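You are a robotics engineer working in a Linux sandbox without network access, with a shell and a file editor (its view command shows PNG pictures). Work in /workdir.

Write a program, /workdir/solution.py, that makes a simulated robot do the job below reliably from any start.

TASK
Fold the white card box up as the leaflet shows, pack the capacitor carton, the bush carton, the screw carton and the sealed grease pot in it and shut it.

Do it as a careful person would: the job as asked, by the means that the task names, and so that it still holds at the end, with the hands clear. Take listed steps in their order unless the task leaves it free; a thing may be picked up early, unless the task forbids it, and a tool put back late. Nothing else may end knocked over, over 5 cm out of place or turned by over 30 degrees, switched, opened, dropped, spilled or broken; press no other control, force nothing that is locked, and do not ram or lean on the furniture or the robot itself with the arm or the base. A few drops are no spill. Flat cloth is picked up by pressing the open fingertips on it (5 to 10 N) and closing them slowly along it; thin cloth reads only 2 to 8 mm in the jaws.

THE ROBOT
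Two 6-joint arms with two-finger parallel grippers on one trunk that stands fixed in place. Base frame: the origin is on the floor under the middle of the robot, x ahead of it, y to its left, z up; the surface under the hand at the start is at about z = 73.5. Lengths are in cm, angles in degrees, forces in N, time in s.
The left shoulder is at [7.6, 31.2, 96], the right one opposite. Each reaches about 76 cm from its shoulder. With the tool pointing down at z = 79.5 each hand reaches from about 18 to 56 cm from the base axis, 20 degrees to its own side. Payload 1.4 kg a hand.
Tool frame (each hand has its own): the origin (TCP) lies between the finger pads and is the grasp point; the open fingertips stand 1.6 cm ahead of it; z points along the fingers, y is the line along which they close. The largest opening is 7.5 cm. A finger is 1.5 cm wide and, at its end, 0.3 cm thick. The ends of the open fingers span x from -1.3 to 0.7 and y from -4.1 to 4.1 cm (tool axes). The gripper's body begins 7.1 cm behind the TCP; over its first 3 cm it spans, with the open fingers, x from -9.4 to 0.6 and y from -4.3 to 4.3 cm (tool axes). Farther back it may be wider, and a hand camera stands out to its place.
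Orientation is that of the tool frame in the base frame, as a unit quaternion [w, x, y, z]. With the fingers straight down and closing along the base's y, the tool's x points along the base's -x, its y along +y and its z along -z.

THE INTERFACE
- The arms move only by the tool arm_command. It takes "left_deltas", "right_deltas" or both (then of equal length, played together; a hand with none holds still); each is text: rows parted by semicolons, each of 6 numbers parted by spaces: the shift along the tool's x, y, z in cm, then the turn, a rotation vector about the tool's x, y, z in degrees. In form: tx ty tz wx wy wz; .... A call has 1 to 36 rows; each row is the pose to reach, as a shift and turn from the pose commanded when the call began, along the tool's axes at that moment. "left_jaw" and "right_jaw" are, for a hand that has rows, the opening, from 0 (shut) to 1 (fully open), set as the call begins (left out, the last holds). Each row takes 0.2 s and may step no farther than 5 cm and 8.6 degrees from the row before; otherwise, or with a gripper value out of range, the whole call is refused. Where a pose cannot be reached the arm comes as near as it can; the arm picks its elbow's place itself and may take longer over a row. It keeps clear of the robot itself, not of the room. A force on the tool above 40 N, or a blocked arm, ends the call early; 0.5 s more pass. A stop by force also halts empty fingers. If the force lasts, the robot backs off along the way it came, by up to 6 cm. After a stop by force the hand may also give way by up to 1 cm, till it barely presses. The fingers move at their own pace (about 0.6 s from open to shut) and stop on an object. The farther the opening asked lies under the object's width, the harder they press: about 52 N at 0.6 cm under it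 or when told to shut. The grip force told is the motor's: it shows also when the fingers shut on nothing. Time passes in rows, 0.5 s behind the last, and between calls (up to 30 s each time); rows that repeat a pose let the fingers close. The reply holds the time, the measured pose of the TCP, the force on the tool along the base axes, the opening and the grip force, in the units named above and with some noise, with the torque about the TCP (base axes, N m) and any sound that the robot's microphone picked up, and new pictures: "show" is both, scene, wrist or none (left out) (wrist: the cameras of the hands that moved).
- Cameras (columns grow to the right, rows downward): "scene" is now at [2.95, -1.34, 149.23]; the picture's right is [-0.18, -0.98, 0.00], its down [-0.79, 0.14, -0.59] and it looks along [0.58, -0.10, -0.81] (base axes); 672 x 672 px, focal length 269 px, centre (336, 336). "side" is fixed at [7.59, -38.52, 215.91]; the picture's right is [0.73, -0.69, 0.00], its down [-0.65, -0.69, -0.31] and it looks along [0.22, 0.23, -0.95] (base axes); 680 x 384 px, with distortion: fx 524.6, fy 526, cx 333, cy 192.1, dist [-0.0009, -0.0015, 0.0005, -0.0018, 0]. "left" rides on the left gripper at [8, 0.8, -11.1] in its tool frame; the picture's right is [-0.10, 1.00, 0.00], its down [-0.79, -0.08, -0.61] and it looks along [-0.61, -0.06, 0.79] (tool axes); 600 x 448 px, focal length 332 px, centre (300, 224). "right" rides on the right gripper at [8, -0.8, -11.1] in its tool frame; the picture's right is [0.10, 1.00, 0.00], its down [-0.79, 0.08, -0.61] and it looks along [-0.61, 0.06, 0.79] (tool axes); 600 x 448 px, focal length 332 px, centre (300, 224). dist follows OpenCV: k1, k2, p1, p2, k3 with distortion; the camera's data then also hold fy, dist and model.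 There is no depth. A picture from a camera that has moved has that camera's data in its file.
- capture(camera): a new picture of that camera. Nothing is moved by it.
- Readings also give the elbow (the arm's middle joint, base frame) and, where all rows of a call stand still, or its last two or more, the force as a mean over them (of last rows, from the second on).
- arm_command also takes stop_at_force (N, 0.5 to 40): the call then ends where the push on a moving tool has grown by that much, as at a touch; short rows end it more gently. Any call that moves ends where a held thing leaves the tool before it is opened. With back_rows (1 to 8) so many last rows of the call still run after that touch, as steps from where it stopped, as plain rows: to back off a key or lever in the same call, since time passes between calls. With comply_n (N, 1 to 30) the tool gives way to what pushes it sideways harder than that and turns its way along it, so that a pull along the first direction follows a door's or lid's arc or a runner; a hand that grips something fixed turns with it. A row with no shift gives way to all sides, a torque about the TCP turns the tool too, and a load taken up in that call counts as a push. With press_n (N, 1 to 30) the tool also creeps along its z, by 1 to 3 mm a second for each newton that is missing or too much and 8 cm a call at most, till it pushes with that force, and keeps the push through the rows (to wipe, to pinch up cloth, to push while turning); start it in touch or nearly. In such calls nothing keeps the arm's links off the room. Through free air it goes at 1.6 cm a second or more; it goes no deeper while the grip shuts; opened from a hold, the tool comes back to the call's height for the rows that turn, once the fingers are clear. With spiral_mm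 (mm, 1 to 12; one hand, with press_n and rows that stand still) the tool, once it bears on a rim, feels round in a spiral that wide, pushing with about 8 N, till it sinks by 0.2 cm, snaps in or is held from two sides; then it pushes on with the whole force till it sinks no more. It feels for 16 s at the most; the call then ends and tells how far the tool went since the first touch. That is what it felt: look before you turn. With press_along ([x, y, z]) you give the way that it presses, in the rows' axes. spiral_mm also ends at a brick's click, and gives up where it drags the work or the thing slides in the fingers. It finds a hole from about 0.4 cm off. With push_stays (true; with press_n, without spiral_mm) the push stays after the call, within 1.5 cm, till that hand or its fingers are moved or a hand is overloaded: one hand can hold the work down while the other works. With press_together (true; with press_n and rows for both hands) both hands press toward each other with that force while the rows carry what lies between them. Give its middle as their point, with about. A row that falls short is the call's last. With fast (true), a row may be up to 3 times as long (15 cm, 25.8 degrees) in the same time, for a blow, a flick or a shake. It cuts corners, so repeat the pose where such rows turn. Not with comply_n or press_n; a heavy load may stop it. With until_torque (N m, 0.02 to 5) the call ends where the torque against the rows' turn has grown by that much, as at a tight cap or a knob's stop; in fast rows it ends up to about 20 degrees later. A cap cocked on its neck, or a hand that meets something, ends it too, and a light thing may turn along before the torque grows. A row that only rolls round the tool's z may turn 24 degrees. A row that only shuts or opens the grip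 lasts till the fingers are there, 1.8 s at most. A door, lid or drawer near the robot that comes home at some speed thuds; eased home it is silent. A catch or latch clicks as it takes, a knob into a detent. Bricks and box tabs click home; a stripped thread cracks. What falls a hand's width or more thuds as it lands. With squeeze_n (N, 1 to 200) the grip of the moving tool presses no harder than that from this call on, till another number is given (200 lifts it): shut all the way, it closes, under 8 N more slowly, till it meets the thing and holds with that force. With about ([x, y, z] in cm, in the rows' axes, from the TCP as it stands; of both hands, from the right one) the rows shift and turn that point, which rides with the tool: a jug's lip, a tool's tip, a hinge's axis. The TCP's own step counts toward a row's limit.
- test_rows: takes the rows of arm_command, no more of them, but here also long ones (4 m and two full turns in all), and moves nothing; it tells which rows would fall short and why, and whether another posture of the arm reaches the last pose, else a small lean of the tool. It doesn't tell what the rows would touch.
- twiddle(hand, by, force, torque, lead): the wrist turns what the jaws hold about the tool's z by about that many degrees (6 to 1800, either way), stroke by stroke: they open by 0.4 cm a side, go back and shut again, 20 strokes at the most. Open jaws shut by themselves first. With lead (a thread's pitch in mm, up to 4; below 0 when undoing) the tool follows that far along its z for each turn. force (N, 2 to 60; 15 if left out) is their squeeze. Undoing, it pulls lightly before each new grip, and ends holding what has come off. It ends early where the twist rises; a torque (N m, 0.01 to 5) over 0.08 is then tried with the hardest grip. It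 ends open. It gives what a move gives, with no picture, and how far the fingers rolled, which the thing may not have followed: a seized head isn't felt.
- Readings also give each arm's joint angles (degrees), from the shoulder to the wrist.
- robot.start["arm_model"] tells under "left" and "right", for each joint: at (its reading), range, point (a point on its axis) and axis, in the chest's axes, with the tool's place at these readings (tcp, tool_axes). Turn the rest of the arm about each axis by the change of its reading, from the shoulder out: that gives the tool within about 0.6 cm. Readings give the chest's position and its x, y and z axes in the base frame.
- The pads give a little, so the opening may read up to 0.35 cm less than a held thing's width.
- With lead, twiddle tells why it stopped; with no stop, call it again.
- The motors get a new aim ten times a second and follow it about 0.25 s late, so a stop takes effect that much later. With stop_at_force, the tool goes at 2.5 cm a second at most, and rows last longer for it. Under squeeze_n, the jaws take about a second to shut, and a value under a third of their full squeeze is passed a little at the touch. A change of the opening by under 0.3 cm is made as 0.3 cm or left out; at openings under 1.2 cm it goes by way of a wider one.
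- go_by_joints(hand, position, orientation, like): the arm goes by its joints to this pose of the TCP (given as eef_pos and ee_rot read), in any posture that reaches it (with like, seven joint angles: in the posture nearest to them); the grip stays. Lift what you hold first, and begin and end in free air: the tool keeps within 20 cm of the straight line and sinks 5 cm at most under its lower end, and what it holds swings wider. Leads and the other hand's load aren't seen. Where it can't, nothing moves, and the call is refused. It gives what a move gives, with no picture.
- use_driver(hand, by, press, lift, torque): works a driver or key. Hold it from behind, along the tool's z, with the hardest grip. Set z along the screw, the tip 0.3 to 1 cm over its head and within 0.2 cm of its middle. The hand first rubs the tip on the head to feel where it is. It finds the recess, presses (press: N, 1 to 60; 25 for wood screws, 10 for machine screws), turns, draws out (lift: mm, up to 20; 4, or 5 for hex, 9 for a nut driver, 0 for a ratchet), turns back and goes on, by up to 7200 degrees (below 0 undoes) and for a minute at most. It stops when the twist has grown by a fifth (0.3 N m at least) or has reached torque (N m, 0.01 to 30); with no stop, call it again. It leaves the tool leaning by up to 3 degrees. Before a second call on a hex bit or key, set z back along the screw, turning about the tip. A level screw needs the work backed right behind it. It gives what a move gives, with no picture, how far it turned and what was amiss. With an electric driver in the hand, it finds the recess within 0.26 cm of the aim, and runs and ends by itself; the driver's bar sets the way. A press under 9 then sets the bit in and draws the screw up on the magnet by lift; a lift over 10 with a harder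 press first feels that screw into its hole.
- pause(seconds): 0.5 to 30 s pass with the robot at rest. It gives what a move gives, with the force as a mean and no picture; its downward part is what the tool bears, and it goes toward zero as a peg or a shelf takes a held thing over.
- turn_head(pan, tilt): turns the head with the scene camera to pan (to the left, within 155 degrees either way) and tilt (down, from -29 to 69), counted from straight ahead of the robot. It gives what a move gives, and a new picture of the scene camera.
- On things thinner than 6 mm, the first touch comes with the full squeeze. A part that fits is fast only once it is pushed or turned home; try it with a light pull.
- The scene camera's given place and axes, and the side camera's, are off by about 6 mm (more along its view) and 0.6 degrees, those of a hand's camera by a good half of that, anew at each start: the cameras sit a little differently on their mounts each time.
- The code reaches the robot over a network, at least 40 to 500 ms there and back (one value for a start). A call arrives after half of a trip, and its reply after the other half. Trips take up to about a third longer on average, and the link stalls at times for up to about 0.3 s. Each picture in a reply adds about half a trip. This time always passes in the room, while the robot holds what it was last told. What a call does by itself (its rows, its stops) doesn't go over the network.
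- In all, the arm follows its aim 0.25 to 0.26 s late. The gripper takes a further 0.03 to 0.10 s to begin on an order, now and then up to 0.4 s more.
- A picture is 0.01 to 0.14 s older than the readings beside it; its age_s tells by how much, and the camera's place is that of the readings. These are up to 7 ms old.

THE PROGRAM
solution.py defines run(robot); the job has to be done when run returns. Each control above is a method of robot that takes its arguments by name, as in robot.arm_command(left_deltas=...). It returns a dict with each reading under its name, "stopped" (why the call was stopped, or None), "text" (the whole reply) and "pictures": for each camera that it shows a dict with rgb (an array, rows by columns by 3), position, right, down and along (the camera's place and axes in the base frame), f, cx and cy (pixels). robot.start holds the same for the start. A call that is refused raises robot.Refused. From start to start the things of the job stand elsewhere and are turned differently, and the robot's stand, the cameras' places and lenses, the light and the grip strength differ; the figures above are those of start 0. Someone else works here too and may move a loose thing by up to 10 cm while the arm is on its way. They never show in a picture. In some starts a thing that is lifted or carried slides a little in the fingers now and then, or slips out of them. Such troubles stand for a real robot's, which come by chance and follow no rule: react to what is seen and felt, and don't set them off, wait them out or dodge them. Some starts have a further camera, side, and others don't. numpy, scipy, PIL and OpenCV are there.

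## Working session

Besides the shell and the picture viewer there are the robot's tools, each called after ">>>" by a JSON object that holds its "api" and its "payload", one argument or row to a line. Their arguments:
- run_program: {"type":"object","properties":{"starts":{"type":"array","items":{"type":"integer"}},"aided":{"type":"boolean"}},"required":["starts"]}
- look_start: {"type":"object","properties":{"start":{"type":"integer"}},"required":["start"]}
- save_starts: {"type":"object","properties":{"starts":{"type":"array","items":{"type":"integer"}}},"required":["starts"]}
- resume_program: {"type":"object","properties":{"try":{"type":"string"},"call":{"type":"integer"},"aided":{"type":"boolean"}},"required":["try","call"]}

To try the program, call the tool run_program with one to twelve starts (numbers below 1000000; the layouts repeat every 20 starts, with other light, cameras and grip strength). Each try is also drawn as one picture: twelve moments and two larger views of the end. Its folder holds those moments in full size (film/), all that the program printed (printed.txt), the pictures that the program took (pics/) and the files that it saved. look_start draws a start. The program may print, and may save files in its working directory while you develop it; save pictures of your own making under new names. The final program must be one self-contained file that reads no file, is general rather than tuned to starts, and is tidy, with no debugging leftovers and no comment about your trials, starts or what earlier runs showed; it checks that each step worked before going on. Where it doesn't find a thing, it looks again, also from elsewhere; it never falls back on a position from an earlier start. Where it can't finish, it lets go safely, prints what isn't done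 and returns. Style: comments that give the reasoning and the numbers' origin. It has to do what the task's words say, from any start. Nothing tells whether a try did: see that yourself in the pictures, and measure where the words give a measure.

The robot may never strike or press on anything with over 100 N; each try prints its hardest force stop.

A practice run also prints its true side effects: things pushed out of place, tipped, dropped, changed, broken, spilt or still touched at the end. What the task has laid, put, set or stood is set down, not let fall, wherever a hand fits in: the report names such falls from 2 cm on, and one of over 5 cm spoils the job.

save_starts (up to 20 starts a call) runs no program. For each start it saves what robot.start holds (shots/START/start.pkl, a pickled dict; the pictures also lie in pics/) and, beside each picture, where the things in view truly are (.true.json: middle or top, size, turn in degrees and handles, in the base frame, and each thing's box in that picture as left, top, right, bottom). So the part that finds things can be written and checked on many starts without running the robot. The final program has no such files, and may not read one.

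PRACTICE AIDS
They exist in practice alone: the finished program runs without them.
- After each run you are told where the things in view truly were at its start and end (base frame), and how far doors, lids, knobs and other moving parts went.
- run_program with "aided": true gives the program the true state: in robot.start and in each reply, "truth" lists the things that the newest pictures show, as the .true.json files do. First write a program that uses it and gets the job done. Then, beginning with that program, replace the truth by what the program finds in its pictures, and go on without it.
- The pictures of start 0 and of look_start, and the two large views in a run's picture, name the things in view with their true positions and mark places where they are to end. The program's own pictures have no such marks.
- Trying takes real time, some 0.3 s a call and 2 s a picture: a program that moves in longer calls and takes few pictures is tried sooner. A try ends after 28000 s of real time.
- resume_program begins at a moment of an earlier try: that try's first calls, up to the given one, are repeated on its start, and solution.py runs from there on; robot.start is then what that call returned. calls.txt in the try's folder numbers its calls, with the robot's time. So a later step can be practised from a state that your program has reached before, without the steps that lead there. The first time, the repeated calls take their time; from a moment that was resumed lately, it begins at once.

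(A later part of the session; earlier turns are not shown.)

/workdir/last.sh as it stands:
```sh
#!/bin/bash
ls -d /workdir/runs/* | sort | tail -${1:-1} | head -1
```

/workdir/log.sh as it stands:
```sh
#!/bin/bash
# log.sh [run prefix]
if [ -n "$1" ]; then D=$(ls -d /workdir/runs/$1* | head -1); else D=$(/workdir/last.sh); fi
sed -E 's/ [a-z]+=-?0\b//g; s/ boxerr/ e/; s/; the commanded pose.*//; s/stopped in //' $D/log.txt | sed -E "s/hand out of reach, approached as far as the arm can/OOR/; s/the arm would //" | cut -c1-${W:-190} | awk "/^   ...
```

```bash
cd /workdir && for s in 24 27 32; do echo == $s; W=150 ./log.sh 079_start$s | grep -v "plan\|cal " | head -42; done
```

```text
== 24
3 survey [ 32. -15. 182.] 0.8518075
5 place [ 42.   -20.   183.03] [ 42.   -20.   183.03] off [ 9.7  -5.51  0.  ] [] e 0.2 0.1 2.0 m203
17 place [ 42.  -20.  177.8] [ 42.  -20.  177.8] off [ 2.09 -1.33  0.  ] [] e 0.2 -0.1 1.8 m190
25 place [ 42.   -20.   176.97] [ 42.   -20.   176.97] off [ 1.04 -0.58 -0.  ] [] e 0.2 -0.1 1.0 m194
30 scene cap m0.14 z1.2 e-0.1,-0.3,1 | bus m0.09 z0.0 e0.2,0.1,3 | scr m0.14 z0.0 e0.3,0.1,1 | sea m0.07 z1.2 e-0.2,-0.4,0
32 left cap m0.11 z1.2 e-0.6,0.4,3 | scr m0.31 z0.0 e-0.3,0.6,5
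34 left cap m0.05 z1.2 e-0.5,0.3,3 | bus m0.48 z0.0! e0.0,-0.5,89 | scr m0.35 z1.2 e-1.4,0.3,-1
37 grasp capacitor carton 4.0 3.92 8.4 [ 1.72 -0.75  0.1 ]
41 drop capacitor carton 3.92 [0.08 0.5  0.1 ] [ 0.05 -0.01  0.06]
45 left cap m0.04 z0.0 e-0.2,0.1,2
47 left bus m0.11 z0.0 e-0.3,0.1,1 | scr m0.26 z0.0 e-0.2,0.5,-7 | sea m0.04 z0.0 e-0.3,0.8,0
49 left bus m0.11 z0.0 e-0.0,0.1,3 | scr m0.35 z0.0 e0.0,0.3,-9 | sea m0.16 z0.0 e-0.2,0.9,0
   ! 51  ["left OOR: row 3 (row 3: meet the robot's body; short by 0.7 cm and 0.0 degrees)"]
51 grasp bush carton 3.4 5.7 0.1 [ 2.86 -1.17  2.6 ]
54 left bus m0.11 z0.0 e-0.3,0.1,1 | scr m0.32 z1.2 e-1.0,0.6,-7 | sea m0.04 z0.0 e-0.3,0.8,0
56 left bus m0.12 z0.0 e-0.1,0.1,3 | scr m0.35 z0.0 e-0.1,0.4,-9 | sea m0.14 z0.0 e-0.2,0.9,0
   ! 58  ["left OOR: row 3 (row 3: meet the robot's body; short by 0.7 cm and 0.0 degrees)"]
58 grasp bush carton 3.4 5.7 0.1 [0.29 0.21 0.5 ]
61 left bus m0.11 z0.0 e-0.3,0.1,1 | scr m0.32 z1.2 e-1.1,0.5,-5 | sea m0.04 z0.0 e-0.3,0.8,0
63 left bus m0.11 z0.0 e-0.1,0.1,3 | scr m0.35 z0.0 e-0.0,0.3,-9 | sea m0.15 z0.0 e-0.1,0.9,0
   ! 65  ["left OOR: row 3 (row 3: meet the robot's body; short by 0.7 cm and 0.0 degrees)"]
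65 grasp bush carton 3.4 5.7 0.1 [ 0.2  -0.09  1.5 ]
68 left bus m0.12 z0.0 e-0.3,0.1,1 | scr m0.31 z1.2 e-1.0,0.5,-7 | sea m0.04 z0.0 e-0.3,0.8,0
70 left bus m0.11 z0.0 e-0.1,0.1,1 | scr m0.33 z0.0 e-0.0,0.3,-11 | sea m0.15 z0.0 e-0.1,0.8,0
   ! 72  ["left OOR: row 3 (row 3: meet the robot's body; short by 0.8 cm and 0.0 degrees)"]
72 grasp bush carton 3.4 5.7 0.0 [ 0.41 -0.18  3.  ]
75 left bus m0.11 z0.0 e-0.3,0.1,1 | scr m0.31 z1.2 e-1.1,0.6,-5 | sea m0.04 z0.0 e-0.3,0.8,0
77 left bus m0.11 z0.0 e-0.0,0.1,3 | scr m0.28 z0.0 e0.0,0.4,-11 | sea m0.16 z0.0 e-0.2,0.9,0
   ! 79  ["left OOR: row 3 (row 3: meet the robot's body; short by 0.8 cm and 0.0 degrees)"]
79 grasp bush carton 3.4 5.7 0.0 [-0.61  0.17  2.1 ]
82 left bus m0.10 z0.0 e-0.3,0.1,1 | scr m0.32 z1.2 e-1.0,0.6,-5 | sea m0.04 z0.0 e-0.2,0.8,0
84 left bus m0.12 z0.0 e-0.0,0.1,3 | scr m0.35 z0.0 e0.0,0.4,-9 | sea m0.15 z0.0 e-0.1,0.9,0
   ! 86  ["left OOR: row 3 (row 3: meet the robot's body; short by 0.8 cm and 0.0 degrees)"]
86 grasp bush carton 3.4 5.7 0.0 [0.38 0.52 2.  ]
TROUBLE the bush carton could not be put into the box
89 left cap m0.10 z0.0 e-0.0,1.1,2 | bus m0.63 z0.0! e1.3,-0.2,-89 | scr m0.04 z0.0 e-0.3,0.4,1
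91 left cap m0.29 z0.0 e-0.1,1.3,0 | bus m0.29 z0.0 e0.3,-0.8,83 | scr m0.05 z0.0 e0.2,0.2,3 | sea m0.51 z0.0 e0.4,0.2,0
94 grasp screw carton 3.0 2.96 7.8 [ 4.15 -1.01 19.4 ]
96 approach: look failed [] e -0.0 0.4 1.4 m78
100 approach: look failed [] e -0.5 0.2 1.2 m64
106 drop screw carton 2.96 [-8.86  6.3  -2.4 ] [ 0.59 -0.39 -0.26]
   ! 108  ['left OOR: row 3 (row 3: joint 4 at its end (1 is at the shoulder); short by 1.4 cm and 0.0 degrees)']
== 27
3 survey [ 45.  -11.5 192. ] 0.96091545
5 place [ 42.   -20.   191.75] [ 42.   -20.   191.75] off [-2.8  -8.67  0.  ] [] e -0.9 -0.0 -0.2 m184
15 place [ 42.   -20.   193.41] [ 42.   -20.   193.41] off [-0.37 -2.25 -0.  ] [] e -0.8 0.0 -0.6 m150
20 scene cap m0.11 z0.0 e-0.0,0.0,-1 | bus m0.12 z1.2 e-0.8,-0.2,-1 | scr m0.52 z1.2! e-2.1,-0.5,3
22 left cap m0.10 z1.2 e0.7,0.2,-1 | bus m0.36 z1.2 e0.2,0.0,-3 | scr m0.64 z1.2 e0.2,-0.6,71 | sea m0.27 z1.2 e0.0,0.1,0
24 left cap m0.08 z1.2 e0.9,0.3,1 | scr m0.11 z1.2 e0.5,0.5,1
27 grasp capacitor carton 4.0 3.91 12.2 [-0.53  0.75  0.7 ]
31 drop capacitor carton 3.91 [-1.76  2.07  4.2 ] [0.24 0.08 0.27]
35 left cap m0.04 z0.0 e0.9,0.1,1
37 left bus m0.05 z1.2 e0.6,0.1,-1 | scr m0.09 z1.2 e0.4,0.2,-1 | sea m0.09 z1.2 e0.3,0.1,0
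39 left cap m0.20 z0.0 e0.9,1.0,3 | bus m0.05 z1.2 e0.8,0.4,1 | scr m0.34 z1.2 e0.4,0.9,-9 | sea m0.07 z1.2 e0.5,0.5,0
42 grasp bush carton 3.4 3.35 8.2 [ 1.38 -0.23 -0.2 ]
44 approach: look failed [] e 0.9 -0.3 -0.4 m49
50 drop bush carton 3.35 [-1.71  1.43  3.3 ] [0.09 0.36 0.28]
   ! 52  ['left OOR: row 3 (row 3: joint 4 at its end (1 is at the shoulder); short by 1.8 cm and 0.0 degrees)']
54 left cap m0.54 z0.0! e1.4,-0.9,3 | bus m0.04 z0.3 e1.1,-0.3,-1
56 left scr m0.08 z1.2 e0.7,0.0,-1 | sea m0.15 z1.2 e0.5,-0.1,0
58 left cap m0.67 z0.0 e2.4,0.2,47 | bus m0.27 z0.0 e1.1,0.3,11 | scr m0.06 z1.2 e1.0,0.2,-1 | sea m0.69 z1.2 e1.0,-0.8,0
61 grasp screw carton 3.0 2.93 12.3 [-0.5  -0.39  3.  ]
65 drop screw carton 2.93 [ 6.32 -8.64  1.3 ] [0.21 0.01 0.11]
69 left cap m0.26 z0.0! e1.4,0.1,7 | bus m0.04 z0.3 e1.0,0.0,1 | scr m0.04 z0.0 e1.1,-0.1,0
71 left sea m0.06 z1.2 e-0.1,0.2,0
73 left cap m0.27 z0.0 e1.1,0.9,-17 | bus m0.32 z0.0 e0.9,0.8,-1 | scr m0.41 z0.0 e0.3,1.3,24 | sea m0.03 z1.2 e0.8,0.4,0
76 grasp sealed grease pot 4.0 3.91 5.4 [ 1.27 -0.29 -0.5 ]
80 drop sealed grease pot 3.93 [-0.46 -1.95 10.  ] [-0.07  0.26  0.62]
84 left cap m0.78 z0.0! e1.6,-1.4,3 | bus m0.52 z0.3 e0.5,-0.2,12 | scr m0.11 z0.0 e1.3,-0.4,-4 | sea m0.14 z0.3 e1.7,-1.3,0
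86 scene cap m0.14 z0.0 e-0.6,-0.3,1 | scr m0.40 z0.0! e-1.6,0.3,4 | sea m0.07 z0.3 e0.2,-0.5,0
== 32
3 survey [ 25.5 -16.  175. ] 0.58989114
7 place [ 42.   -20.   173.64] [ 36.   -20.   173.64] off [11.63 -5.25  0.  ] [] e -1.5 0.1 -1.4 m169
19 place [ 42.   -20.   169.07] [ 36.   -20.   169.07] off [ 3.64 -1.91 -0.  ] [] e -1.6 0.0 -0.9 m207
29 place [ 42.   -20.   167.85] [ 36.   -20.   167.85] off [ 1.58 -0.73 -0.  ] [] e -1.7 -0.1 -1.2 m210
34 scene cap m0.20 z1.2 e-0.7,-1.2,2 | bus m0.11 z1.2 e-0.9,-1.2,0 | scr m0.11 z1.2 e-0.7,-1.1,2 | sea m0.11 z1.2 e-0.9,-1.2,0
36 left cap m0.06 z1.2 e-1.4,0.4,0 | bus m0.20 z1.2 e-1.8,0.7,4 | scr m0.05 z1.2 e-1.5,0.6,-2 | sea m0.05 z1.2 e-1.8,0.7,0
38 left cap m0.06 z1.2 e-1.5,0.4,0 | bus m0.06 z1.2 e-1.8,0.7,2 | scr m0.06 z1.2 e-1.6,0.6,-2 | sea m0.05 z1.2 e-1.9,0.9,0
41 grasp capacitor carton 4.0 3.93 11.5 [ 0.72  0.45 -0.5 ]
45 drop capacitor carton 3.93 [ 3.86 -3.13  4.7 ] [-0.06 -0.15  0.2 ]
49 left cap m0.03 z0.0 e-1.3,-0.2,0
51 left bus m0.04 z1.2 e-1.2,0.2,0 | scr m0.21 z1.2! e-0.4,0.5,-2 | sea m0.04 z1.2 e-1.2,0.3,0
53 left bus m0.32 z1.2 e-1.5,-0.1,-8 | scr m0.44 z1.2 e-0.6,-0.2,86 | sea m0.07 z1.2 e-1.1,0.1,0
55 left bus m0.03 z1.2 e-1.2,0.2,0 | scr m0.06 z1.2 e-1.1,0.3,0 | sea m0.07 z1.2 e-1.1,0.4,0
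58 grasp bush carton 3.4 3.35 7.4 [ 0.23  1.47 -0.2 ]
62 drop bush carton 3.35 [-5.5   5.25  3.4 ] [-0.08 -0.11  0.12]
66 left cap m0.20 z0.0 e-1.0,-0.7,-6 | bus m0.04 z0.3 e-1.3,-0.4,1
68 left cap m0.26 z0.0 e-1.6,0.4,-4 | bus m0.28 z0.0 e-1.4,-0.1,-59 | scr m0.05 z1.2 e-1.3,0.2,0 | sea m0.05 z1.2 e-1.4,0.3,0
70 left cap m0.06 z0.0 e-1.0,-0.0,2 | bus m0.65 z0.0 e-0.6,0.6,-71 | scr m0.04 z1.2 e-1.1,0.2,0 | sea m0.06 z1.2 e-1.2,0.3,0
73 grasp screw carton 3.0 2.96 5.6 [-0.12 -0.43  0.8 ]
77 drop screw carton 2.96 [-2.73  2.8   0.3 ] [-0.09 -0.12 -0.01]
81 left cap m0.17 z0.0! e-0.2,-0.8,0 | bus m0.03 z0.3 e-0.8,-0.7,-1 | scr m0.03 z0.0 e-0.4,-0.7,-1
83 left cap m0.04 z0.0 e-1.3,0.0,0 | bus m0.22 z0.0 e-1.5,-0.3,1 | sea m0.03 z1.2 e-1.2,0.1,0
85 left scr m0.04 z0.0 e-1.6,0.2,1 | sea m0.03 z1.2 e-1.4,0.4,0
88 grasp sealed grease pot 4.0 3.87 9.7 [-2.18  0.67  0.6 ]
90 approach: look failed [] e -1.8 -0.2 -0.7 m66
   ! 93  ["left OOR: row 8 (row 8: the arm can't take that pose from this posture; short by 0.2 cm and 3.0 degree"]
94 approach: look failed [] e -1.3 -1.1 0.1 m97
   ! 95 row 1 (left hand): the force on the tool passed its limit at 40 N (the readings []
TROUBLE the left hand cannot get to where it is needed
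97 scene cap m0.12 z0.0 e-0.5,-1.2,2 | bus m0.12 z0.3 e-0.6,-1.1,5
```

```bash
cd /workdir && cat src/c_model.py src/d_vis.py src/d_wroom.py
```

```text
T = 0.28
def mirrored(half):
    return half + [(-x, y) for x, y in half[::-1]]
def build_panels():
    P = {}
    def add(name, parent, pivot, axis, outline):
        pts = np.array(outline, float)
        if np.sum(pts[:, 0] * np.roll(pts[:, 1], -1) - pts[:, 1] * np.roll(pts[:, 0], -1)) < 0:
            pts = pts[::-1]
        P[name] = dict(parent=parent, pivot=V(*pivot, T / 2), axis=V(*axis, 0), outline=pts)
    add('floor', None, (0, 0), (1, 0), mirrored([(9.15, -8.65), (9.15, 8.65)]))
    add('front', 'floor', (0, -8.65), (-1, 0), mirrored([(9.15, -13.97), (9.15, -8.65)]))
    add('top', 'front', (0, -13.97), (-1, 0), mirrored([(8.8, -14.64), (8.8, -13.97)]))
    add('inner', 'top', (0, -14.64), (-1, 0), mirrored([(3.3, -19.83), (3.5, -20.13), (6.5, -20.13), (6.7, -19.83), (8.8, -19.83), (8.8, -14.64)]))
    add('back', 'floor', (0, 8.65), (1, 0), mirrored([(9.15, 8.65), (9.15, 13.9)]))
    add('lid', 'back', (0, 13.9), (1, 0), mirrored([(8.75, 13.9), (8.75, 30.35)]))
    add('flap', 'lid', (0, 30.35), (1, 0), mirrored([(8.25, 30.35), (7.1, 34.8)]))
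    for s, n in ((1, 'near'), (-1, 'far')):
        m = lambda pts: [(s * x, y) for x, y in pts]
        add(n, 'floor', (9.15 * s, 0), (0, -s), m([(9.15, -8.33), (14.5, -8.33), (14.5, 8.33), (9.15, 8.33)]))
        for e, k in ((-1, ' front'), (1, ' back')):
            add(n + k, n, (11.9 * s, 8.33 * e), (e, 0), m([(x, y * e) for x, y in [(9.45, 8.33), (14.3, 8.33), (14.3, 12.35), (13.3, 14.35), (9.45, 14.35)]]))
        add(n + ' wing', 'lid', (8.75 * s, 22), (0, -s), m([(8.75, 14.6), (9.5, 14.6), (11.2, 16.0), (12.25, 17.6), (13.25, 19.4), (13.25, 27.9), (8.75, 29.7)]))
    return P
PANELS = build_panels()
def panel_poses(angles):
    """The wall top is too narrow to be seen by itself, so the angle given for the inner wall is that of both creases together."""
    out = {}; angles = dict(angles, inner=angles['inner'] - angles['top'])
    for n, p in PANELS.items():
        if p['parent'] is None:
            out[n] = (np.eye(3), np.zeros(3)); continue
        R0, t0 = out[p['parent']]; R = rot(p['axis'], angles[n])
        out[n] = (R0 @ R, t0 + R0 @ (p['pivot'] - R @ p['pivot']))
    return out
# crease point, direction in which the panel lies, panel length
CREASES = {'far': (V(-9.15, 0, T), -X, 5.35), 'near': (V(9.15, 0, T), X, 5.35),
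           'far wing': (V(-8.75, 23.5, T), -X, 4.5), 'near wing': (V(8.75, 23.5, T), X, 4.5),
           'flap': (V(0, 30.35, T), Y, 4.45), 'inner': (V(1.5, -14.4, T), -Y, 5.43)}
NAMES = list(PANELS)
RANDOM = np.random.default_rng(0)
SLOTS = [np.array([(a, -8.2), (a, -7.72), (b, -7.72), (b, -8.2)]) for a, b in ((-6.7, -3.3), (3.3, 6.7))]
def panel_map():
    img = np.full((600, 320), -1, np.int16)
    for i, n in enumerate(NAMES):
        cv2.fillPoly(img, [np.round((PANELS[n]['outline'] + (16, 22)) * 160).astype(np.int32)], i, shift=4)
    return img
PANEL_MAP = panel_map()
def panel_at(xy):
    ij = np.round((np.clip(xy, -99, 99) + (16, 22)) * 10).astype(int)
    return PANEL_MAP[np.clip(ij[..., 1], 0, 599), np.clip(ij[..., 0], 0, 319)]
def cut_edges():
    rows = []
    for i, o in [(i, PANELS[n]['outline']) for i, n in enumerate(NAMES)] + [(0, s) for s in SLOTS]:
        for a, b in zip(o, np.roll(o, -1, 0)):
            length = np.linalg.norm(b - a); d = (b - a) / length
            for t in np.arange(.25, length - .2, .35):
                if panel_at(a + d * t + .16 * V(d[1], -d[0])) < 0 or any(o is s for s in SLOTS):
                    rows.append((i, *(a + d * t), *d))
    rows = np.array(rows)
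    return rows[:, 0].astype(int), rows[:, 1:3], rows[:, 3:5]
EDGE_PANEL, EDGE_XY, EDGE_DIR = cut_edges()
def stacked(angles):
    P = panel_poses(angles)
    return np.array([P[n][0] for n in NAMES]), np.array([P[n][1] for n in NAMES])
def first_hit(eye, dirs, Rs, ts):
    """first panel along each ray (box frame), or -1"""
    e = np.einsum('pji,pj->pi', Rs, eye - ts); d = np.einsum('pji,nj->pni', Rs, dirs)
    t = (np.where(e[:, 2] > T / 2, T, 0.0) - e[:, 2])[:, None] / np.where(abs(d[..., 2]) < 1e-6, 1e-6, d[..., 2])
    hit = (t > 0) & (panel_at(e[:, None, :2] + t[..., None] * d[..., :2]) == np.arange(len(Rs))[:, None])
    return np.where(hit.any(0), np.where(hit, t, np.inf).argmin(0), -1)
class Picture:
    def __init__(s, pic):
        s.rgb, s.f, s.c = pic['rgb'], pic['f'], V(pic['cx'] - .5, pic['cy'] - .5)
        s.pos = V(*pic['position'])
        s.axes = Rotation.from_matrix(np.column_stack([pic['right'], pic['down'], pic['along']])).as_matrix()
        im = s.rgb.astype('f') + 4
        s.blue = cv2.GaussianBlur(im[..., 2], (0, 0), .7)
        im = cv2.GaussianBlur(im, (0, 0), 1.0)
        s.warm = np.log(im[..., 0] / im[..., 2])
        s.white = np.percentile(s.blue, 90)
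        s.warm -= np.median(s.warm[s.blue >= s.white])
        s.free = np.ones(s.blue.shape, np.uint8)
    def hide(s, corners):
        """Leaves out the part of the picture that a solid with these corners (camera axes) covers, with 9 pixels to spare."""
        hull = cv2.convexHull(np.round(s.pixels(corners)).astype(np.int32))
        cv2.fillPoly(s.free, [hull], 0); cv2.polylines(s.free, [hull], True, 0, 18)
    def is_free(s, u):
        return cv2.remap(s.free, *np.moveaxis(np.atleast_2d(u).reshape(len(u), -1, 2).astype('f'), -1, 0), cv2.INTER_NEAREST).reshape(u.shape[:-1]) > 0
    def pixels(s, Q):
        return Q[..., :2] / np.maximum(Q[..., 2:], .5) * s.f + s.c
def edge_view(pos, axes, angles, sel=slice(None), side=None):
    """the cut edges' points in the camera's axes, on the face that the camera (box frame) sees"""
    Rs, ts = stacked(angles); k = EDGE_PANEL[sel]
    if side is None: side = np.where(np.einsum('pj,pj->p', Rs[:, :, 2], pos - ts) > T / 2, T, 0.0)[k]
    return (np.einsum('nij,nj->ni', Rs[k], np.c_[EDGE_XY[sel], side]) + ts[k] - pos) @ axes, side, Rs, ts
def find_edges(pic, pos, axes, angles, reach):
    """for each edge point that should show: its pixel, its normal and up to three steps from white to dark along it"""
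    Q, side, Rs, ts = edge_view(pos, axes, angles); k = EDGE_PANEL; u = pic.pixels(Q)
    shift = lambda d: pic.pixels(Q + np.einsum('nij,nj->ni', Rs[k], d) @ axes) - u
    t = shift(np.c_[.05 * EDGE_DIR, 0 * k]); spacing = np.linalg.norm(t, axis=1) * 7 + 1e-9
    n = t[:, ::-1] * (7, -7) / spacing[:, None]
    n *= np.sign((shift(np.c_[.05 * EDGE_DIR[:, ::-1] * (1, -1), 0 * k]) * n).sum(1))[:, None]
    band = (shift(np.c_[0 * k, 0 * k, T - 2 * side]) * n).sum(1)
    hits = lambda d: first_hit(pos, np.c_[(u + d * n - pic.c) / pic.f, np.ones(len(u))] @ axes.T, Rs, ts)
    beyond = hits(2)
    sel = np.flatnonzero((Q[:, 2] > 3) & pic.is_free(u + 3 * n) & pic.is_free(u - 3 * n) & (hits(-2.5) == k)
                         & ((beyond < 0) | (band > 1.8)))
    if len(sel) == 0: return None
    u, n = u[sel], n[sel]
    d = np.arange(-reach - 4, reach + 8.1, .5); G = (u[:, None] + n[:, None] * d[:, None]).astype('f')
    L, C = (cv2.remap(I, G[..., 0], G[..., 1], cv2.INTER_LINEAR, borderValue=np.nan) for I in (pic.blue, pic.warm))
    at = lambda A, px: A[:, 8 + int(2 * px):len(d) - 16 + int(2 * px)]
    a, b, c = (np.nan_to_num(at(L, px - 1) - at(L, px + 1)) for px in (-.5, 0, .5))
    inside = at(L, -3)
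    ok = (b >= a) & (b > c) & (b > .1 * inside) & (inside > .25 * pic.white) & (at(C, -4) < .25) & at(pic.is_free(G), 0) \
        & ((at(C, 2) - at(C, -4) > .08) | (at(L, 2) < .6 * inside))
    rank = np.argsort(np.where(ok, -b / np.nan_to_num(inside, nan=1) / (1 + (d[8:-16] / reach) ** 2), 1), 1)[:, :3]
    step = np.where(ok, d[8:-16] + .25 * (a - c) / np.minimum(a - 2 * b + c, -1e-6), 1e4)
    return sel, side[sel], u, n, np.take_along_axis(step, rank, 1), np.minimum(spacing[sel] / 4, 1)
def fit(pic, scene, count, reaches=(40, 12, 4)):
    """scene(x) gives the camera's place and axes in the box frame and the folds, for count unknowns x of unit spread"""
    x = np.zeros(count)
    for reach in reaches:
        found = find_edges(pic, *scene(x), reach)
        if found is None: return x, np.eye(count), {name: (0, 0) for name in NAMES}
        sel, side, u, n, steps, weight = found
        J = np.array([((pic.pixels(edge_view(*scene(x + e), sel, side)[0]) - u) * n).sum(1) * 100 for e in np.eye(count) * .01]).T
        tries = 60 if reach > 20 else 12 if reach > 5 else 1
        D = RANDOM.normal(size=(tries, count)) * min(1, reach / 40); D[0] = 0
        for scale in np.geomspace(max(reach / 4, 1), max(reach / 20, .8), 10):
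            e = steps - (D @ J.T)[..., None]
            e = np.take_along_axis(e, abs(e).argmin(2)[..., None], 2)[..., 0]
            w = .25 * weight / (1 + (e / scale) ** 2) ** 2 / scale ** 2
            H = np.einsum('tn,ni,nj->tij', w, J, J, optimize=True) + np.eye(count)
            score = (.125 * weight / (1 + (e / scale) ** 2)).sum(1) * 2 - ((x + D) ** 2).sum(1) / 2
            D += np.linalg.solve(H, ((w * e) @ J - x - D)[..., None])[..., 0]
        best = score.argmax(); x = x + D[best]
    good = abs(e[best]) < 1.5; k = EDGE_PANEL[sel]
    return x, np.linalg.inv(H[best]), {name: (int((good & (k == i)).sum()), int((k == i).sum())) for i, name in enumerate(NAMES)}
def find_tip(pic, guess):
    """the topmost point of a dark finger against white card"""
    u0, v0 = np.round(guess).astype(int)
    g = cv2.resize(pic.rgb[v0 - 26:v0 + 26, u0 - 26:u0 + 26, 0].astype('f'), None, fx=4, fy=4, interpolation=cv2.INTER_CUBIC)
    dark, light = np.percentile(g[-24:], 8), np.percentile(g, 80)
    if light < dark + 30: return None
    n, lab, st, _ = cv2.connectedComponentsWithStats((g < min(dark + .4 * (light - dark), 2 * dark + 10)).astype(np.uint8))
    best = [i for i in range(1, n) if st[i, 1] > 4 and st[i, 1] + st[i, 3] == len(g) and st[i, 4] > 600]
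    if len(best) != 1: return None
    m = lab == best[0]; top = np.argmax(m.sum(1) >= 8); cols = np.flatnonzero(m[top + 5])
    if len(cols) > 40: return None
    return V(u0 - 26 + (cols.mean() + .5) / 4 - .5, v0 - 26 + top / 4 - .5)


# ---------------------------------------------------------------------------------------------------------------------
# The table from above
# ---------------------------------------------------------------------------------------------------------------------

ROUND = np.array([(cos(a), sin(a)) for a in np.arange(0, 360, 15)])
GRID = .5                                                   # cm per cell of the map
GRID_XY = np.stack(np.meshgrid(np.arange(10, 90, GRID), np.arange(-80, 55, GRID), indexing='ij'), -1)


def disc(cm):
    return cv2.getStructuringElement(cv2.MORPH_ELLIPSE, (2 * int(cm / GRID) + 1,) * 2)


def panel_corners(angles):
    """Each panel's outline in the box frame."""
    return [np.c_[PANELS[n]['outline'], [0] * len(PANELS[n]['outline'])] @ R.T + t for n, (R, t) in panel_poses(angles).items()]


class TableMap:
    """The head camera's picture laid on the table's plane: where the card lies, what stands round it, where the table ends."""

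    def __init__(self, pic):
        self.eye = pic.pos
        u = pic.pixels((np.dstack([GRID_XY, np.full(GRID_XY.shape[:2], TABLE)]) - pic.pos) @ pic.axes).astype('f')
        self.green, blue, self.warm = (cv2.remap(layer, u[..., 0], u[..., 1], cv2.INTER_LINEAR)
                                       for layer in (pic.rgb[..., 1].astype('f'), pic.blue, pic.warm))
        self.white = ((self.warm < .22) & (blue > .3 * pic.white)).astype('f')

    def shadow(self, corners, box):
        """The cells that the card hides from the camera, in a square of 80 cm round its middle."""
        mask = np.zeros((161, 161), np.uint8)
        origin = V(*box[:2], TABLE)
        for points in corners:
            rays = points @ rot(Z, box[2]).T + origin - self.eye
            flat = self.eye + rays * ((TABLE - self.eye[2]) / rays[:, 2:]) - origin
            cv2.fillPoly(mask, [np.round(16 * (flat[:, 1::-1] / GRID + 80)).astype(np.int32)], 1, shift=4)
        return mask

    def find_card(self, angles):
        """The pose (x, y, yaw) at which the card's shape is most white inside and least white just outside, and that contrast."""
        corners = panel_corners(angles)
        box, yaws = V(42, -15, 0), np.arange(0, 360, 5)
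        for _ in range(2):
            found = []
            for yaw in yaws:
                inside = self.shadow(corners, V(*box[:2], yaw))
                ring = cv2.dilate(inside, disc(2.5)) - inside
                score = cv2.filter2D(self.white, -1, inside / inside.sum() - ring / ring.sum(), borderType=cv2.BORDER_REPLICATE)
                found.append((score.max(), *GRID_XY.reshape(-1, 2)[score.argmax()], yaw))
            contrast, *box = max(found)
            yaws = box[2] + np.arange(-5, 6)
        return V(*box), contrast

    def find_room(self, angles, box):
        """Maps what is in the way. The leaflet and the board are both much lighter than the table."""
        i, j = np.round((box[:2] - GRID_XY[0, 0]) / GRID).astype(int)
        card = np.pad(np.zeros(self.white.shape, np.uint8), 80)
        card[i:i + 161, j:j + 161] = self.shadow(panel_corners(angles), box)
        card = card[80:-80, 80:-80]
        covered = cv2.dilate(card, disc(1.5)) > 0
        wood = np.median(self.green[(cv2.dilate(card, disc(8)) > 0) & ~covered & (self.warm > .3)])
        light = ((self.green > wood + .42 * (np.median(self.green[card > 0]) - wood)) & ~covered).astype(np.uint8)
        self.edge = self.front_edge((self.green < .6 * wood) | (self.warm < .2), covered | (light > 0), box[0])
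        light[self.behind_edge(GRID_XY) < 0] = 0
        light = cv2.morphologyEx(cv2.morphologyEx(light, cv2.MORPH_CLOSE, disc(1)), cv2.MORPH_OPEN, disc(1.5))
        self.clearance = GRID * cv2.distanceTransform(1 - light, cv2.DIST_L2, 5)

    def front_edge(self, dark, hidden, limit):
        """The line x = a + b y in front of which the wood ends, at the dark gap under the top or at the robot's own mount."""
        columns = np.flatnonzero(abs(GRID_XY[0, :, 1] + 15) < 40)
        def share(a, b):
            rows = np.clip(np.round((a + b * GRID_XY[0, columns, 1] - GRID_XY[0, 0, 0]) / GRID).astype(int), 0, len(dark) - 1)
            seen = ~hidden[rows, columns]
            return dark[rows, columns][seen].sum() / max(seen.sum(), 20)
        for a in np.arange(limit, 12, -GRID):
            part, b = max((share(a, b), b) for b in np.linspace(-.15, .15, 13))
            if part > .7:
                return a + GRID, b
        return 12, 0

    def behind_edge(self, xy):
        return xy[..., 0] - self.edge[0] - self.edge[1] * xy[..., 1]

    def room_at(self, xy):
        ij = np.clip(np.round((xy - GRID_XY[0, 0]) / GRID).astype(int), 0, V(*self.clearance.shape).astype(int) - 1)
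        return self.clearance[ij[..., 0], ij[..., 1]]

    def is_raised(self, xy):
        """Whether a thing at this place stands on the board: then the board shows all round it."""
        return (self.room_at(xy + np.vstack([r * ROUND for r in (3, 4, 5)])) == 0).mean() > .4
```

```bash
cd /workdir && cat src/g_pinch.py src/h_ears.py src/i_front.py
```

```text
LEAN, PRESS = 36, 22
def spring_back(peak):
    return max(0, .6 * (peak - 15))
class Pinch:
    def __init__(s, cell, hand, name):
        s.cell, s.hand, s.name = cell, hand, name
        s.crease, s.out, s.length = CREASES[name]
        s.axis = np.cross(s.out, Z)
        s.inside, s.sink = 2, 0
        options = []
        for side in (1, -1):
            for slant in range(-20, 31, 5):
                s.R = frame(-Z - side * np.tan(np.radians(slant)) * s.axis, side * s.axis)
                room = min(cell.margin(hand, s.pose(lean, gap, PRESS)) for lean, gap in ((0, OPEN), (LEAN, 6), (LEAN, 2)))
                options.append((min(room, 20) - .3 * abs(slant - 10), side, slant, s.R))
        best = max(options, key=lambda o: o[0]); s.R = best[3]
    def pose(s, lean, gap, press=0, height=0):
        at = s.crease - s.out * (s.inside + .3) + Z * (height - s.sink * press / PRESS); Q = rot(s.axis, lean)
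        return Pose(at + Q @ s.out * (gap / 2 + .3), Q @ s.R, -press * (Z + .25 * s.out), at)
    def tilt(s, pose):
        y = pose.R[:, 1]
        return np.degrees(np.arcsin(y[2] * np.sign(y @ s.out)))
    def move(s, *poses, **options):
        return s.cell.move(s.hand, *poses, **options)
    def share(s):
        """0 with all of the load on the inner finger, 1 with all on the outer one"""
        c, h = s.cell, s.hand
        torque = c.box()[1].T @ V(*c.last[h + '_wrist_torque']) @ s.axis
        return .5 + 100 * torque / max(c.force(h)[2], 8) / c.gap(h)
    def press(s, lean, gap):
        s.sink = 0
        s.move(*[s.pose(lean, gap, 0, 1.5)] * 2, gap=gap)
        s.move(s.pose(lean, gap, 5), s.pose(lean, gap, PRESS), step=.6)
        for _ in range(4):
            error = 27 - s.cell.force(s.hand)[2]
            if abs(error) < 3:
                break
            s.sink += np.clip(error * .03, -.4, .4)
            s.move(s.pose(lean, gap, PRESS))
        s.say('down a=%.1f sink %.2f' % (s.inside, s.sink))
    def release(s, lean, peak):
        gaps = np.linspace(s.cell.gap(s.hand), OPEN, 4)
        way = [s.pose(lean, g, 8) for g in gaps] + [s.pose(lean, OPEN, 0, 3.5), s.pose(0, OPEN, 0, 7)]
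        if not 25 < spring_back(peak) < 60:
            way.append(Pose(s.crease - 8 * s.out + 7 * Z, s.R))
        s.move(*way, gap=OPEN)
    def first_stroke(s, squeeze, lean=LEAN):
        c, h = s.cell, s.hand
        s.inside = 1.0; gap = min(s.inside + s.length + .7, OPEN); level = 0
        s.press(level, gap)
        for _ in range(5):
            if s.share() > .35:
                break
            level -= .9
            s.move(s.pose(level, gap, PRESS))
        s.say('level %.1f' % level)
        s.inside -= .4; gap -= .7
        s.move(*[s.pose(level, gap, PRESS)] * 4, gap=gap - 1.3, squeeze_n=squeeze); s.say('shut')
        gap = c.gap(h)
        s.move(s.pose(level + lean / 2, gap - .1, PRESS), s.pose(level + lean + 2, gap - .4, PRESS), swing=5); s.say('lean')
        s.release(lean, lean)
        return lean
    def path(s, angle, rise):
        """lean and gap with the panel at that angle and its edge so far up the outer finger"""
        if angle >= 90 + LEAN:
            return LEAN, (s.inside * sin(angle) + T / 2 * (1 + cos(angle))) / sin(angle - LEAN)
        d = V(s.inside + s.length * cos(angle) + T / 2 * sin(angle), s.length * sin(angle) - T / 2 * (1 + cos(angle)))
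        reach = np.linalg.norm(d)
        return np.degrees(np.arctan2(d[1], d[0]) - np.arcsin(min(1, rise / reach))), np.sqrt(max(reach ** 2 - rise ** 2, 0))
    def stroke(s, goal):
        c, h, L = s.cell, s.hand, s.length
        start = c.fold(s.name)
        s.inside = min(OPEN - (.8 if start < 50 else 1.1) - L * cos(start), L + .5)
        rise = min(L * sin(start) - T, L - s.inside * sin(LEAN))
        end = start
        while end < goal and s.path(end + 2, rise)[0] < LEAN + 1.5 and (end < 130 or s.inside > L - 1):
            end += 2
        lean, gap = s.path(start, rise)
        s.press(0, OPEN)
        s.move(*[s.pose(lean, gap, PRESS)] * 3, gap=gap - .5, squeeze_n=15); s.say('shut rise %.1f' % rise)
        angles = np.r_[np.linspace(start, min(end, 126), int((min(end, 126) - start) / 25) + 2), np.arange(end, 128, -8)[::-1]]
        for a, b in zip(angles, angles[1:]):
            way = [s.path(t, rise) for t in np.linspace(a, b, 4)[1:]]
            lean, gap = way[-1]
            if b > 128:
                s.sink += np.clip((27 - c.force(h)[2]) * .025, -.2, .25)
            for _ in range(2):
                done = s.move(*[s.pose(l, g, PRESS) for l, g in way], gap=gap - (.5 if b < 110 else .3), squeeze_n=15 if b < 110 else 25)
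                if done or 'left the tool' not in (c.last['stopped'] or ''):
                    break
                way = way[-1:] * 3
            if not done:
                end = b
                break
        s.release(lean, end)
        return end
    def say(s, t, v=None):
        c, h = s.cell, s.hand
        def d(p):
            y = p.R[:, 1] * np.sign(p.R[:, 1] @ s.out); q = p.tip - y * c.gap(h) / 2 - s.crease
            return '%.1f z%.1f th%.0f' % (-q @ s.out, q[2], s.tilt(p))
        f = c.force(h)
        if v: print(c.n, t, c.state())
        elif VERBOSE: print(c.n, t, '|', d(c.pose(h)), '| F %.0f %.0f sh %.1f' % (f @ s.out, f[2], s.share()), 'g', c.gap(h), round(c.last[h + '_gripper_force']))
def pinch_up(cell, hand, name, enough, goal=174):
    pinch = Pinch(cell, hand, name)
    squeeze = 20
    for stroke in range(11):
        angle = cell.fold(name)
        if angle >= enough:
            return
        cell.travel(hand, pinch.pose(0, OPEN, 0, 7), height=7, gap=OPEN)
        if stroke == 0:
            cell.loosen(.3, 1); cell.look(hand)
        if angle < 7:
            peak = pinch.first_stroke(squeeze); squeeze = min(squeeze + 4, 28)
        else:
            peak = pinch.stroke(goal)
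        expected = max(angle, spring_back(peak))
        if name == 'inner':
            expected = max(angle, expected - 6); cell.expect('top', 2, 2); cell.expect('front', 0, 1)
        cell.measure(hand, name, expected)
    raise Trouble('the %s panel does not stay up' % name)
def pin(cell, hand, pose, force=22):
    """Holds the card down on the table with the shut fingers."""
    cell.travel(hand, Pose(pose.tip + 2.5 * Z, pose.R), gap=0)
    press(cell, hand, pose, force)
    print(cell.n, 'pin', hand, cell.force(hand), cell.pose(hand).tip)
def unpin(cell, hand, pose):
    cell.move(hand, Pose(pose.tip, pose.R, -Z * 4), Pose(pose.tip + Z * 2, pose.R), step=.8)
def fold_ear(cell, hand, wall, end):
    name = wall + ' ' + end
    out, along = CREASES[wall][1], (-Y if end == 'front' else Y)
    gap, slant, first = (4, .36, -24) if end == 'front' else (6, 0, -38)
    R = frame(-Z + slant * along, -along)
    def pose(finger, angle, radius, height, hinge=9.4):
        tip = out * (hinge - radius * sin(angle) - finger * gap / 2) + along * (8.33 + radius * cos(angle) + slant * max(3.5 - height, 0)) + Z * height
        o, B = cell.box()
        return Pose(tip, B.T @ eased(hand, o + B @ tip, B @ R))
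    cell.travel(hand, pose(1, first, 5.4, 7.5), height=8, gap=gap, squeeze_n=15)
    cell.loosen(.2, .5); cell.look(hand)
    if cell.fold(name) < 45:
        cell.move(hand, pose(1, first, 5.4, 1.1), *[pose(1, a, 4.6 - a / 200, 1.1) for a in np.linspace(0, 105, 10)],
                  pose(1, 90, 4.4, 1.5), pose(1, 50, 4.6, 2), pose(1, 40, 4.8, 7.5), step=1.5)
    gap = 6; last = pose(-1, 135, 4, 2.6, 9.15)
    cell.move(hand, pose(-1, 18, 4.6, 7.5, 9.7), *[pose(-1, a, 4.2, 2.6, 9.7) for a in range(18, 110, 18)], last, gap=gap, step=2)
    cell.move(hand, *[last] * 5, gap=1.4 if end == 'front' else 1.1)
    cell.move(hand, *[last] * 4, pose(-1, 135, 4, 5.5, 9.15), pose(-1, 100, 3, 8, 9.15), gap=gap)
    cell.expect(wall, cell.fold(wall), 4); cell.expect(name, 88, 8)
def fold_ears(cell):
    pins = [(Pose(V(2, -7.2, T), frame(-Z + .5 * Y, X)), [('near', 'back'), ('far', 'back')]),
            (Pose(V(3, -18, T), frame(-Z + .9 * Y, X)), [('near', 'front'), ('far', 'front')])]
    for pose, ears in pins:
        cell.travel('right', cell.upright('right', V(0, 14, 10)), height=10)
        pin(cell, 'left', pose, 20)
        for wall, end in ears:
            fold_ear(cell, 'right', wall, end)
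        cell.travel('right', cell.upright('right', V(0, 14, 10)), height=10)
        unpin(cell, 'left', pose)
    cell.travel('left', cell.upright('left', V(5, -38, 16)))
    for wall in ('near', 'far'):
        for end in ('back', 'front'):
            cell.measure('right', wall + ' ' + end, cell.fold(wall + ' ' + end))
def square_wall(cell, wall, hand='right'):
    """A crease rests anywhere within 3.5 degrees of its set, so a wall that was last pushed upright stays 7 degrees steeper."""
    k = max(range(6), key=lambda k: min(cell.margin(hand, wall_grip(cell, hand, wall, angle=91)[k]), 15) - 3 * (k % 3 > 0))
    cell.travel(hand, wall_grip(cell, hand, wall, 4.5, 86)[k], height=9, gap=4, squeeze_n=15)
    grip = wall_grip(cell, hand, wall, angle=91)[k]
    cell.move(hand, grip, step=1.5)
    cell.move(hand, *[grip] * 4, gap=0)
    cell.move(hand, *[grip] * 4, wall_grip(cell, hand, wall, 4.5, 86)[k], gap=3.5, step=1.5)
    cell.loosen(.3, 1); cell.expect(wall, 83, 3)
def strip(front, top, inner, along=5.19):
    """The point so far down the inner wall, on its outer face, with the three folds at these angles."""
    point = V(0, -8.65, T / 2)
    for length, angle in ((5.32, front), (.67, front + top), (along, front + top + inner)):
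        point = point + length * V(0, -cos(angle), sin(angle))
    return point - T / 2 * V(0, sin(angle), cos(angle))
def leaning(lead, lean, gap=0):
    """The leading finger's tip at a point, the hand leaning outward."""
    return Pose(lead + 2 * X - V(0, cos(lean), sin(lean)) * gap / 2, rot(X, lean) @ frame(-Z - .5 * X, X))
def say(cell, t, hand='left'):
    cell.picture(hand); p = cell.pose(hand); y = p.R[:, 1] * np.sign(p.R[1, 1])
    print(cell.n, t, 'lead', (p.tip + y * cell.gap(hand) / 2)[1:], 'trail', (p.tip - y * cell.gap(hand) / 2)[1:], cell.force(hand).round(), round(cell.last['left_gripper_force']),
          ' '.join('%s %.0f' % (short(n), cell.true.get(n, -1)) for n in ('front', 'top', 'inner', 'near', 'far', 'near front', 'far front')))
    cell.keep()
def raise_front(cell):
    hand = 'left'
    def holding(front, slope, along=2.2):
        return leaning(strip(front, 3, slope - front - 3, along) + T / 2 * V(0, sin(slope), cos(slope)), 90 - slope)
    cell.travel(hand, holding(0, cell.fold('inner'), 8), gap=2.4, squeeze_n=30)
    cell.loosen(.2, .5); cell.look(hand); say(cell, 'hover')
    hook = cell.fold('inner')
    cell.move(hand, holding(0, hook, 6.5), holding(0, hook), step=1.5)
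    cell.move(hand, *[holding(0, hook)] * 5, gap=0); say(cell, 'grasp')
    push = V(0, 0, 3)
    for front in (12, 24, 36, 48, 58, 66, 73, 73):
        pose = holding(front, min(hook + front, 88))
        push = cell.follow(hand, pose, push)
        if front in (24, 48, 73): say(cell, '%d %s %.0f' % (front, push.round(), cell.margin(hand, pose)))
    cell.move(hand, holding(58, 88), *[holding(36, 85)] * 3, step=1); say(cell, 'back')
    cell.move(hand, *[holding(36, 85)] * 3, holding(36, 85, 8), gap=3); cell.settle(hand); say(cell, 'let go')
def roll_front(cell):
    hand = 'left'; push = V(0, 1, 0)
    def go(pose, gap=None, tries=3, **options):
        nonlocal push
        for _ in range(tries):
            push = cell.follow(hand, pose, push, gap, **options)
            if np.linalg.norm((cell.pose(hand).tip - pose.tip)[1:]) < .25:
                break
    cell.move(hand, leaning(V(0, -18, 11), 30, 5.3), *[leaning(V(0, -16.5, 6.8), 40, 5.3)] * 2, gap=5.3, squeeze_n=30); say(cell, 'open')
    for state, lean in (((38, 4, 54), 40), ((52, 6, 62), 40), ((64, 7, 68), 33), ((72, 7, 73), 25)):
        go(leaning(strip(*state, 3.6), lean, 5.3), tries=2)
    say(cell, '%s %s' % (state, push.round()))
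    for front, top, hook, lean, clear in ((74, 8, 90, 16, .6), (75, 9, 102, 9, .4), (76, 10, 114, 4, .4), (80, 10, 126, 2, .3), (85, 12, 138, 0, .1), (88, 25, 152, 0, .1)):
        lead = strip(front, top, hook - top, min(hook / 24, 4.3))
        gap = ((lead[1] + 8.65) * sin(front) + (lead[2] - T / 2) * cos(front) + T / 2) / sin(front + lean) + clear
        go(leaning(lead, lean, gap), gap); say(cell, '%d %d gap %.1f %s' % (front, hook, gap, push.round()))
        if cell.force(hand)[2] > 30: raise Trouble('jam')
    last = leaning(V(0, -7.85, 2), 0, .95)
    for _ in range(3):
        cell.move(hand, *[last] * 4, gap=0, squeeze_n=40); say(cell, 'shut')
        if cell.gap(hand) < 1.1:
            break
    cell.move(hand, *[last] * 4, gap=1.25); cell.settle(hand); cell.move(hand, last, last); say(cell, 'eased')
def press_home(cell, pinned):
    hold = leaning(V(0, -7.85, 1.3), 0, .95)
    for n, a in (('front', 90), ('top', 60), ('inner', 180), ('near', 88), ('far', 88), ('near front', 90), ('far front', 90)):
        cell.expect(n, a, 1)
    cell.move('left', hold, hold, step=.5)
    unpin(cell, 'right', pinned)
    R = frame(-Z - .75 * Y - .1 * X, -Y); at = V(-6, -9.2, 5.8)
    cell.move('right', Pose(pinned.tip + 8 * Z, pinned.R), Pose(V(-6, 3, 10), frame(-Z - .5 * Y - .1 * X, X - Y)), Pose(V(-6, 1, 10), R), Pose(at + 2 * Z, R))
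    cell.settle('right')
    cell.move('right', Pose(at, R), step=.7)
    press(cell, 'right', Pose(at, R), 26); print(cell.pose('right').tip, cell.force('right')); say(cell, 'pressed')
    before = cell.clicks
    for _ in range(4):
        cell.move('left', *[hold] * 4, gap=0, squeeze_n=10); say(cell, 'squeeze'); print(cell.pose('right').tip, cell.force('right'))
        cell.move('left', *[hold] * 4, gap=1.3, squeeze_n=30); say(cell, 'ease')
        if cell.clicks >= before + 2:
            break
    print('clicks', cell.clicks)
    cell.move('right', Pose(at, R, -4 * Z), Pose(at + 3 * Z, R), Pose(at + V(1, 12, 6), R))
    cell.move('left', *[hold] * 3, leaning(V(0, -7.85, 9), 0, .95), gap=4); say(cell, 'open')
```

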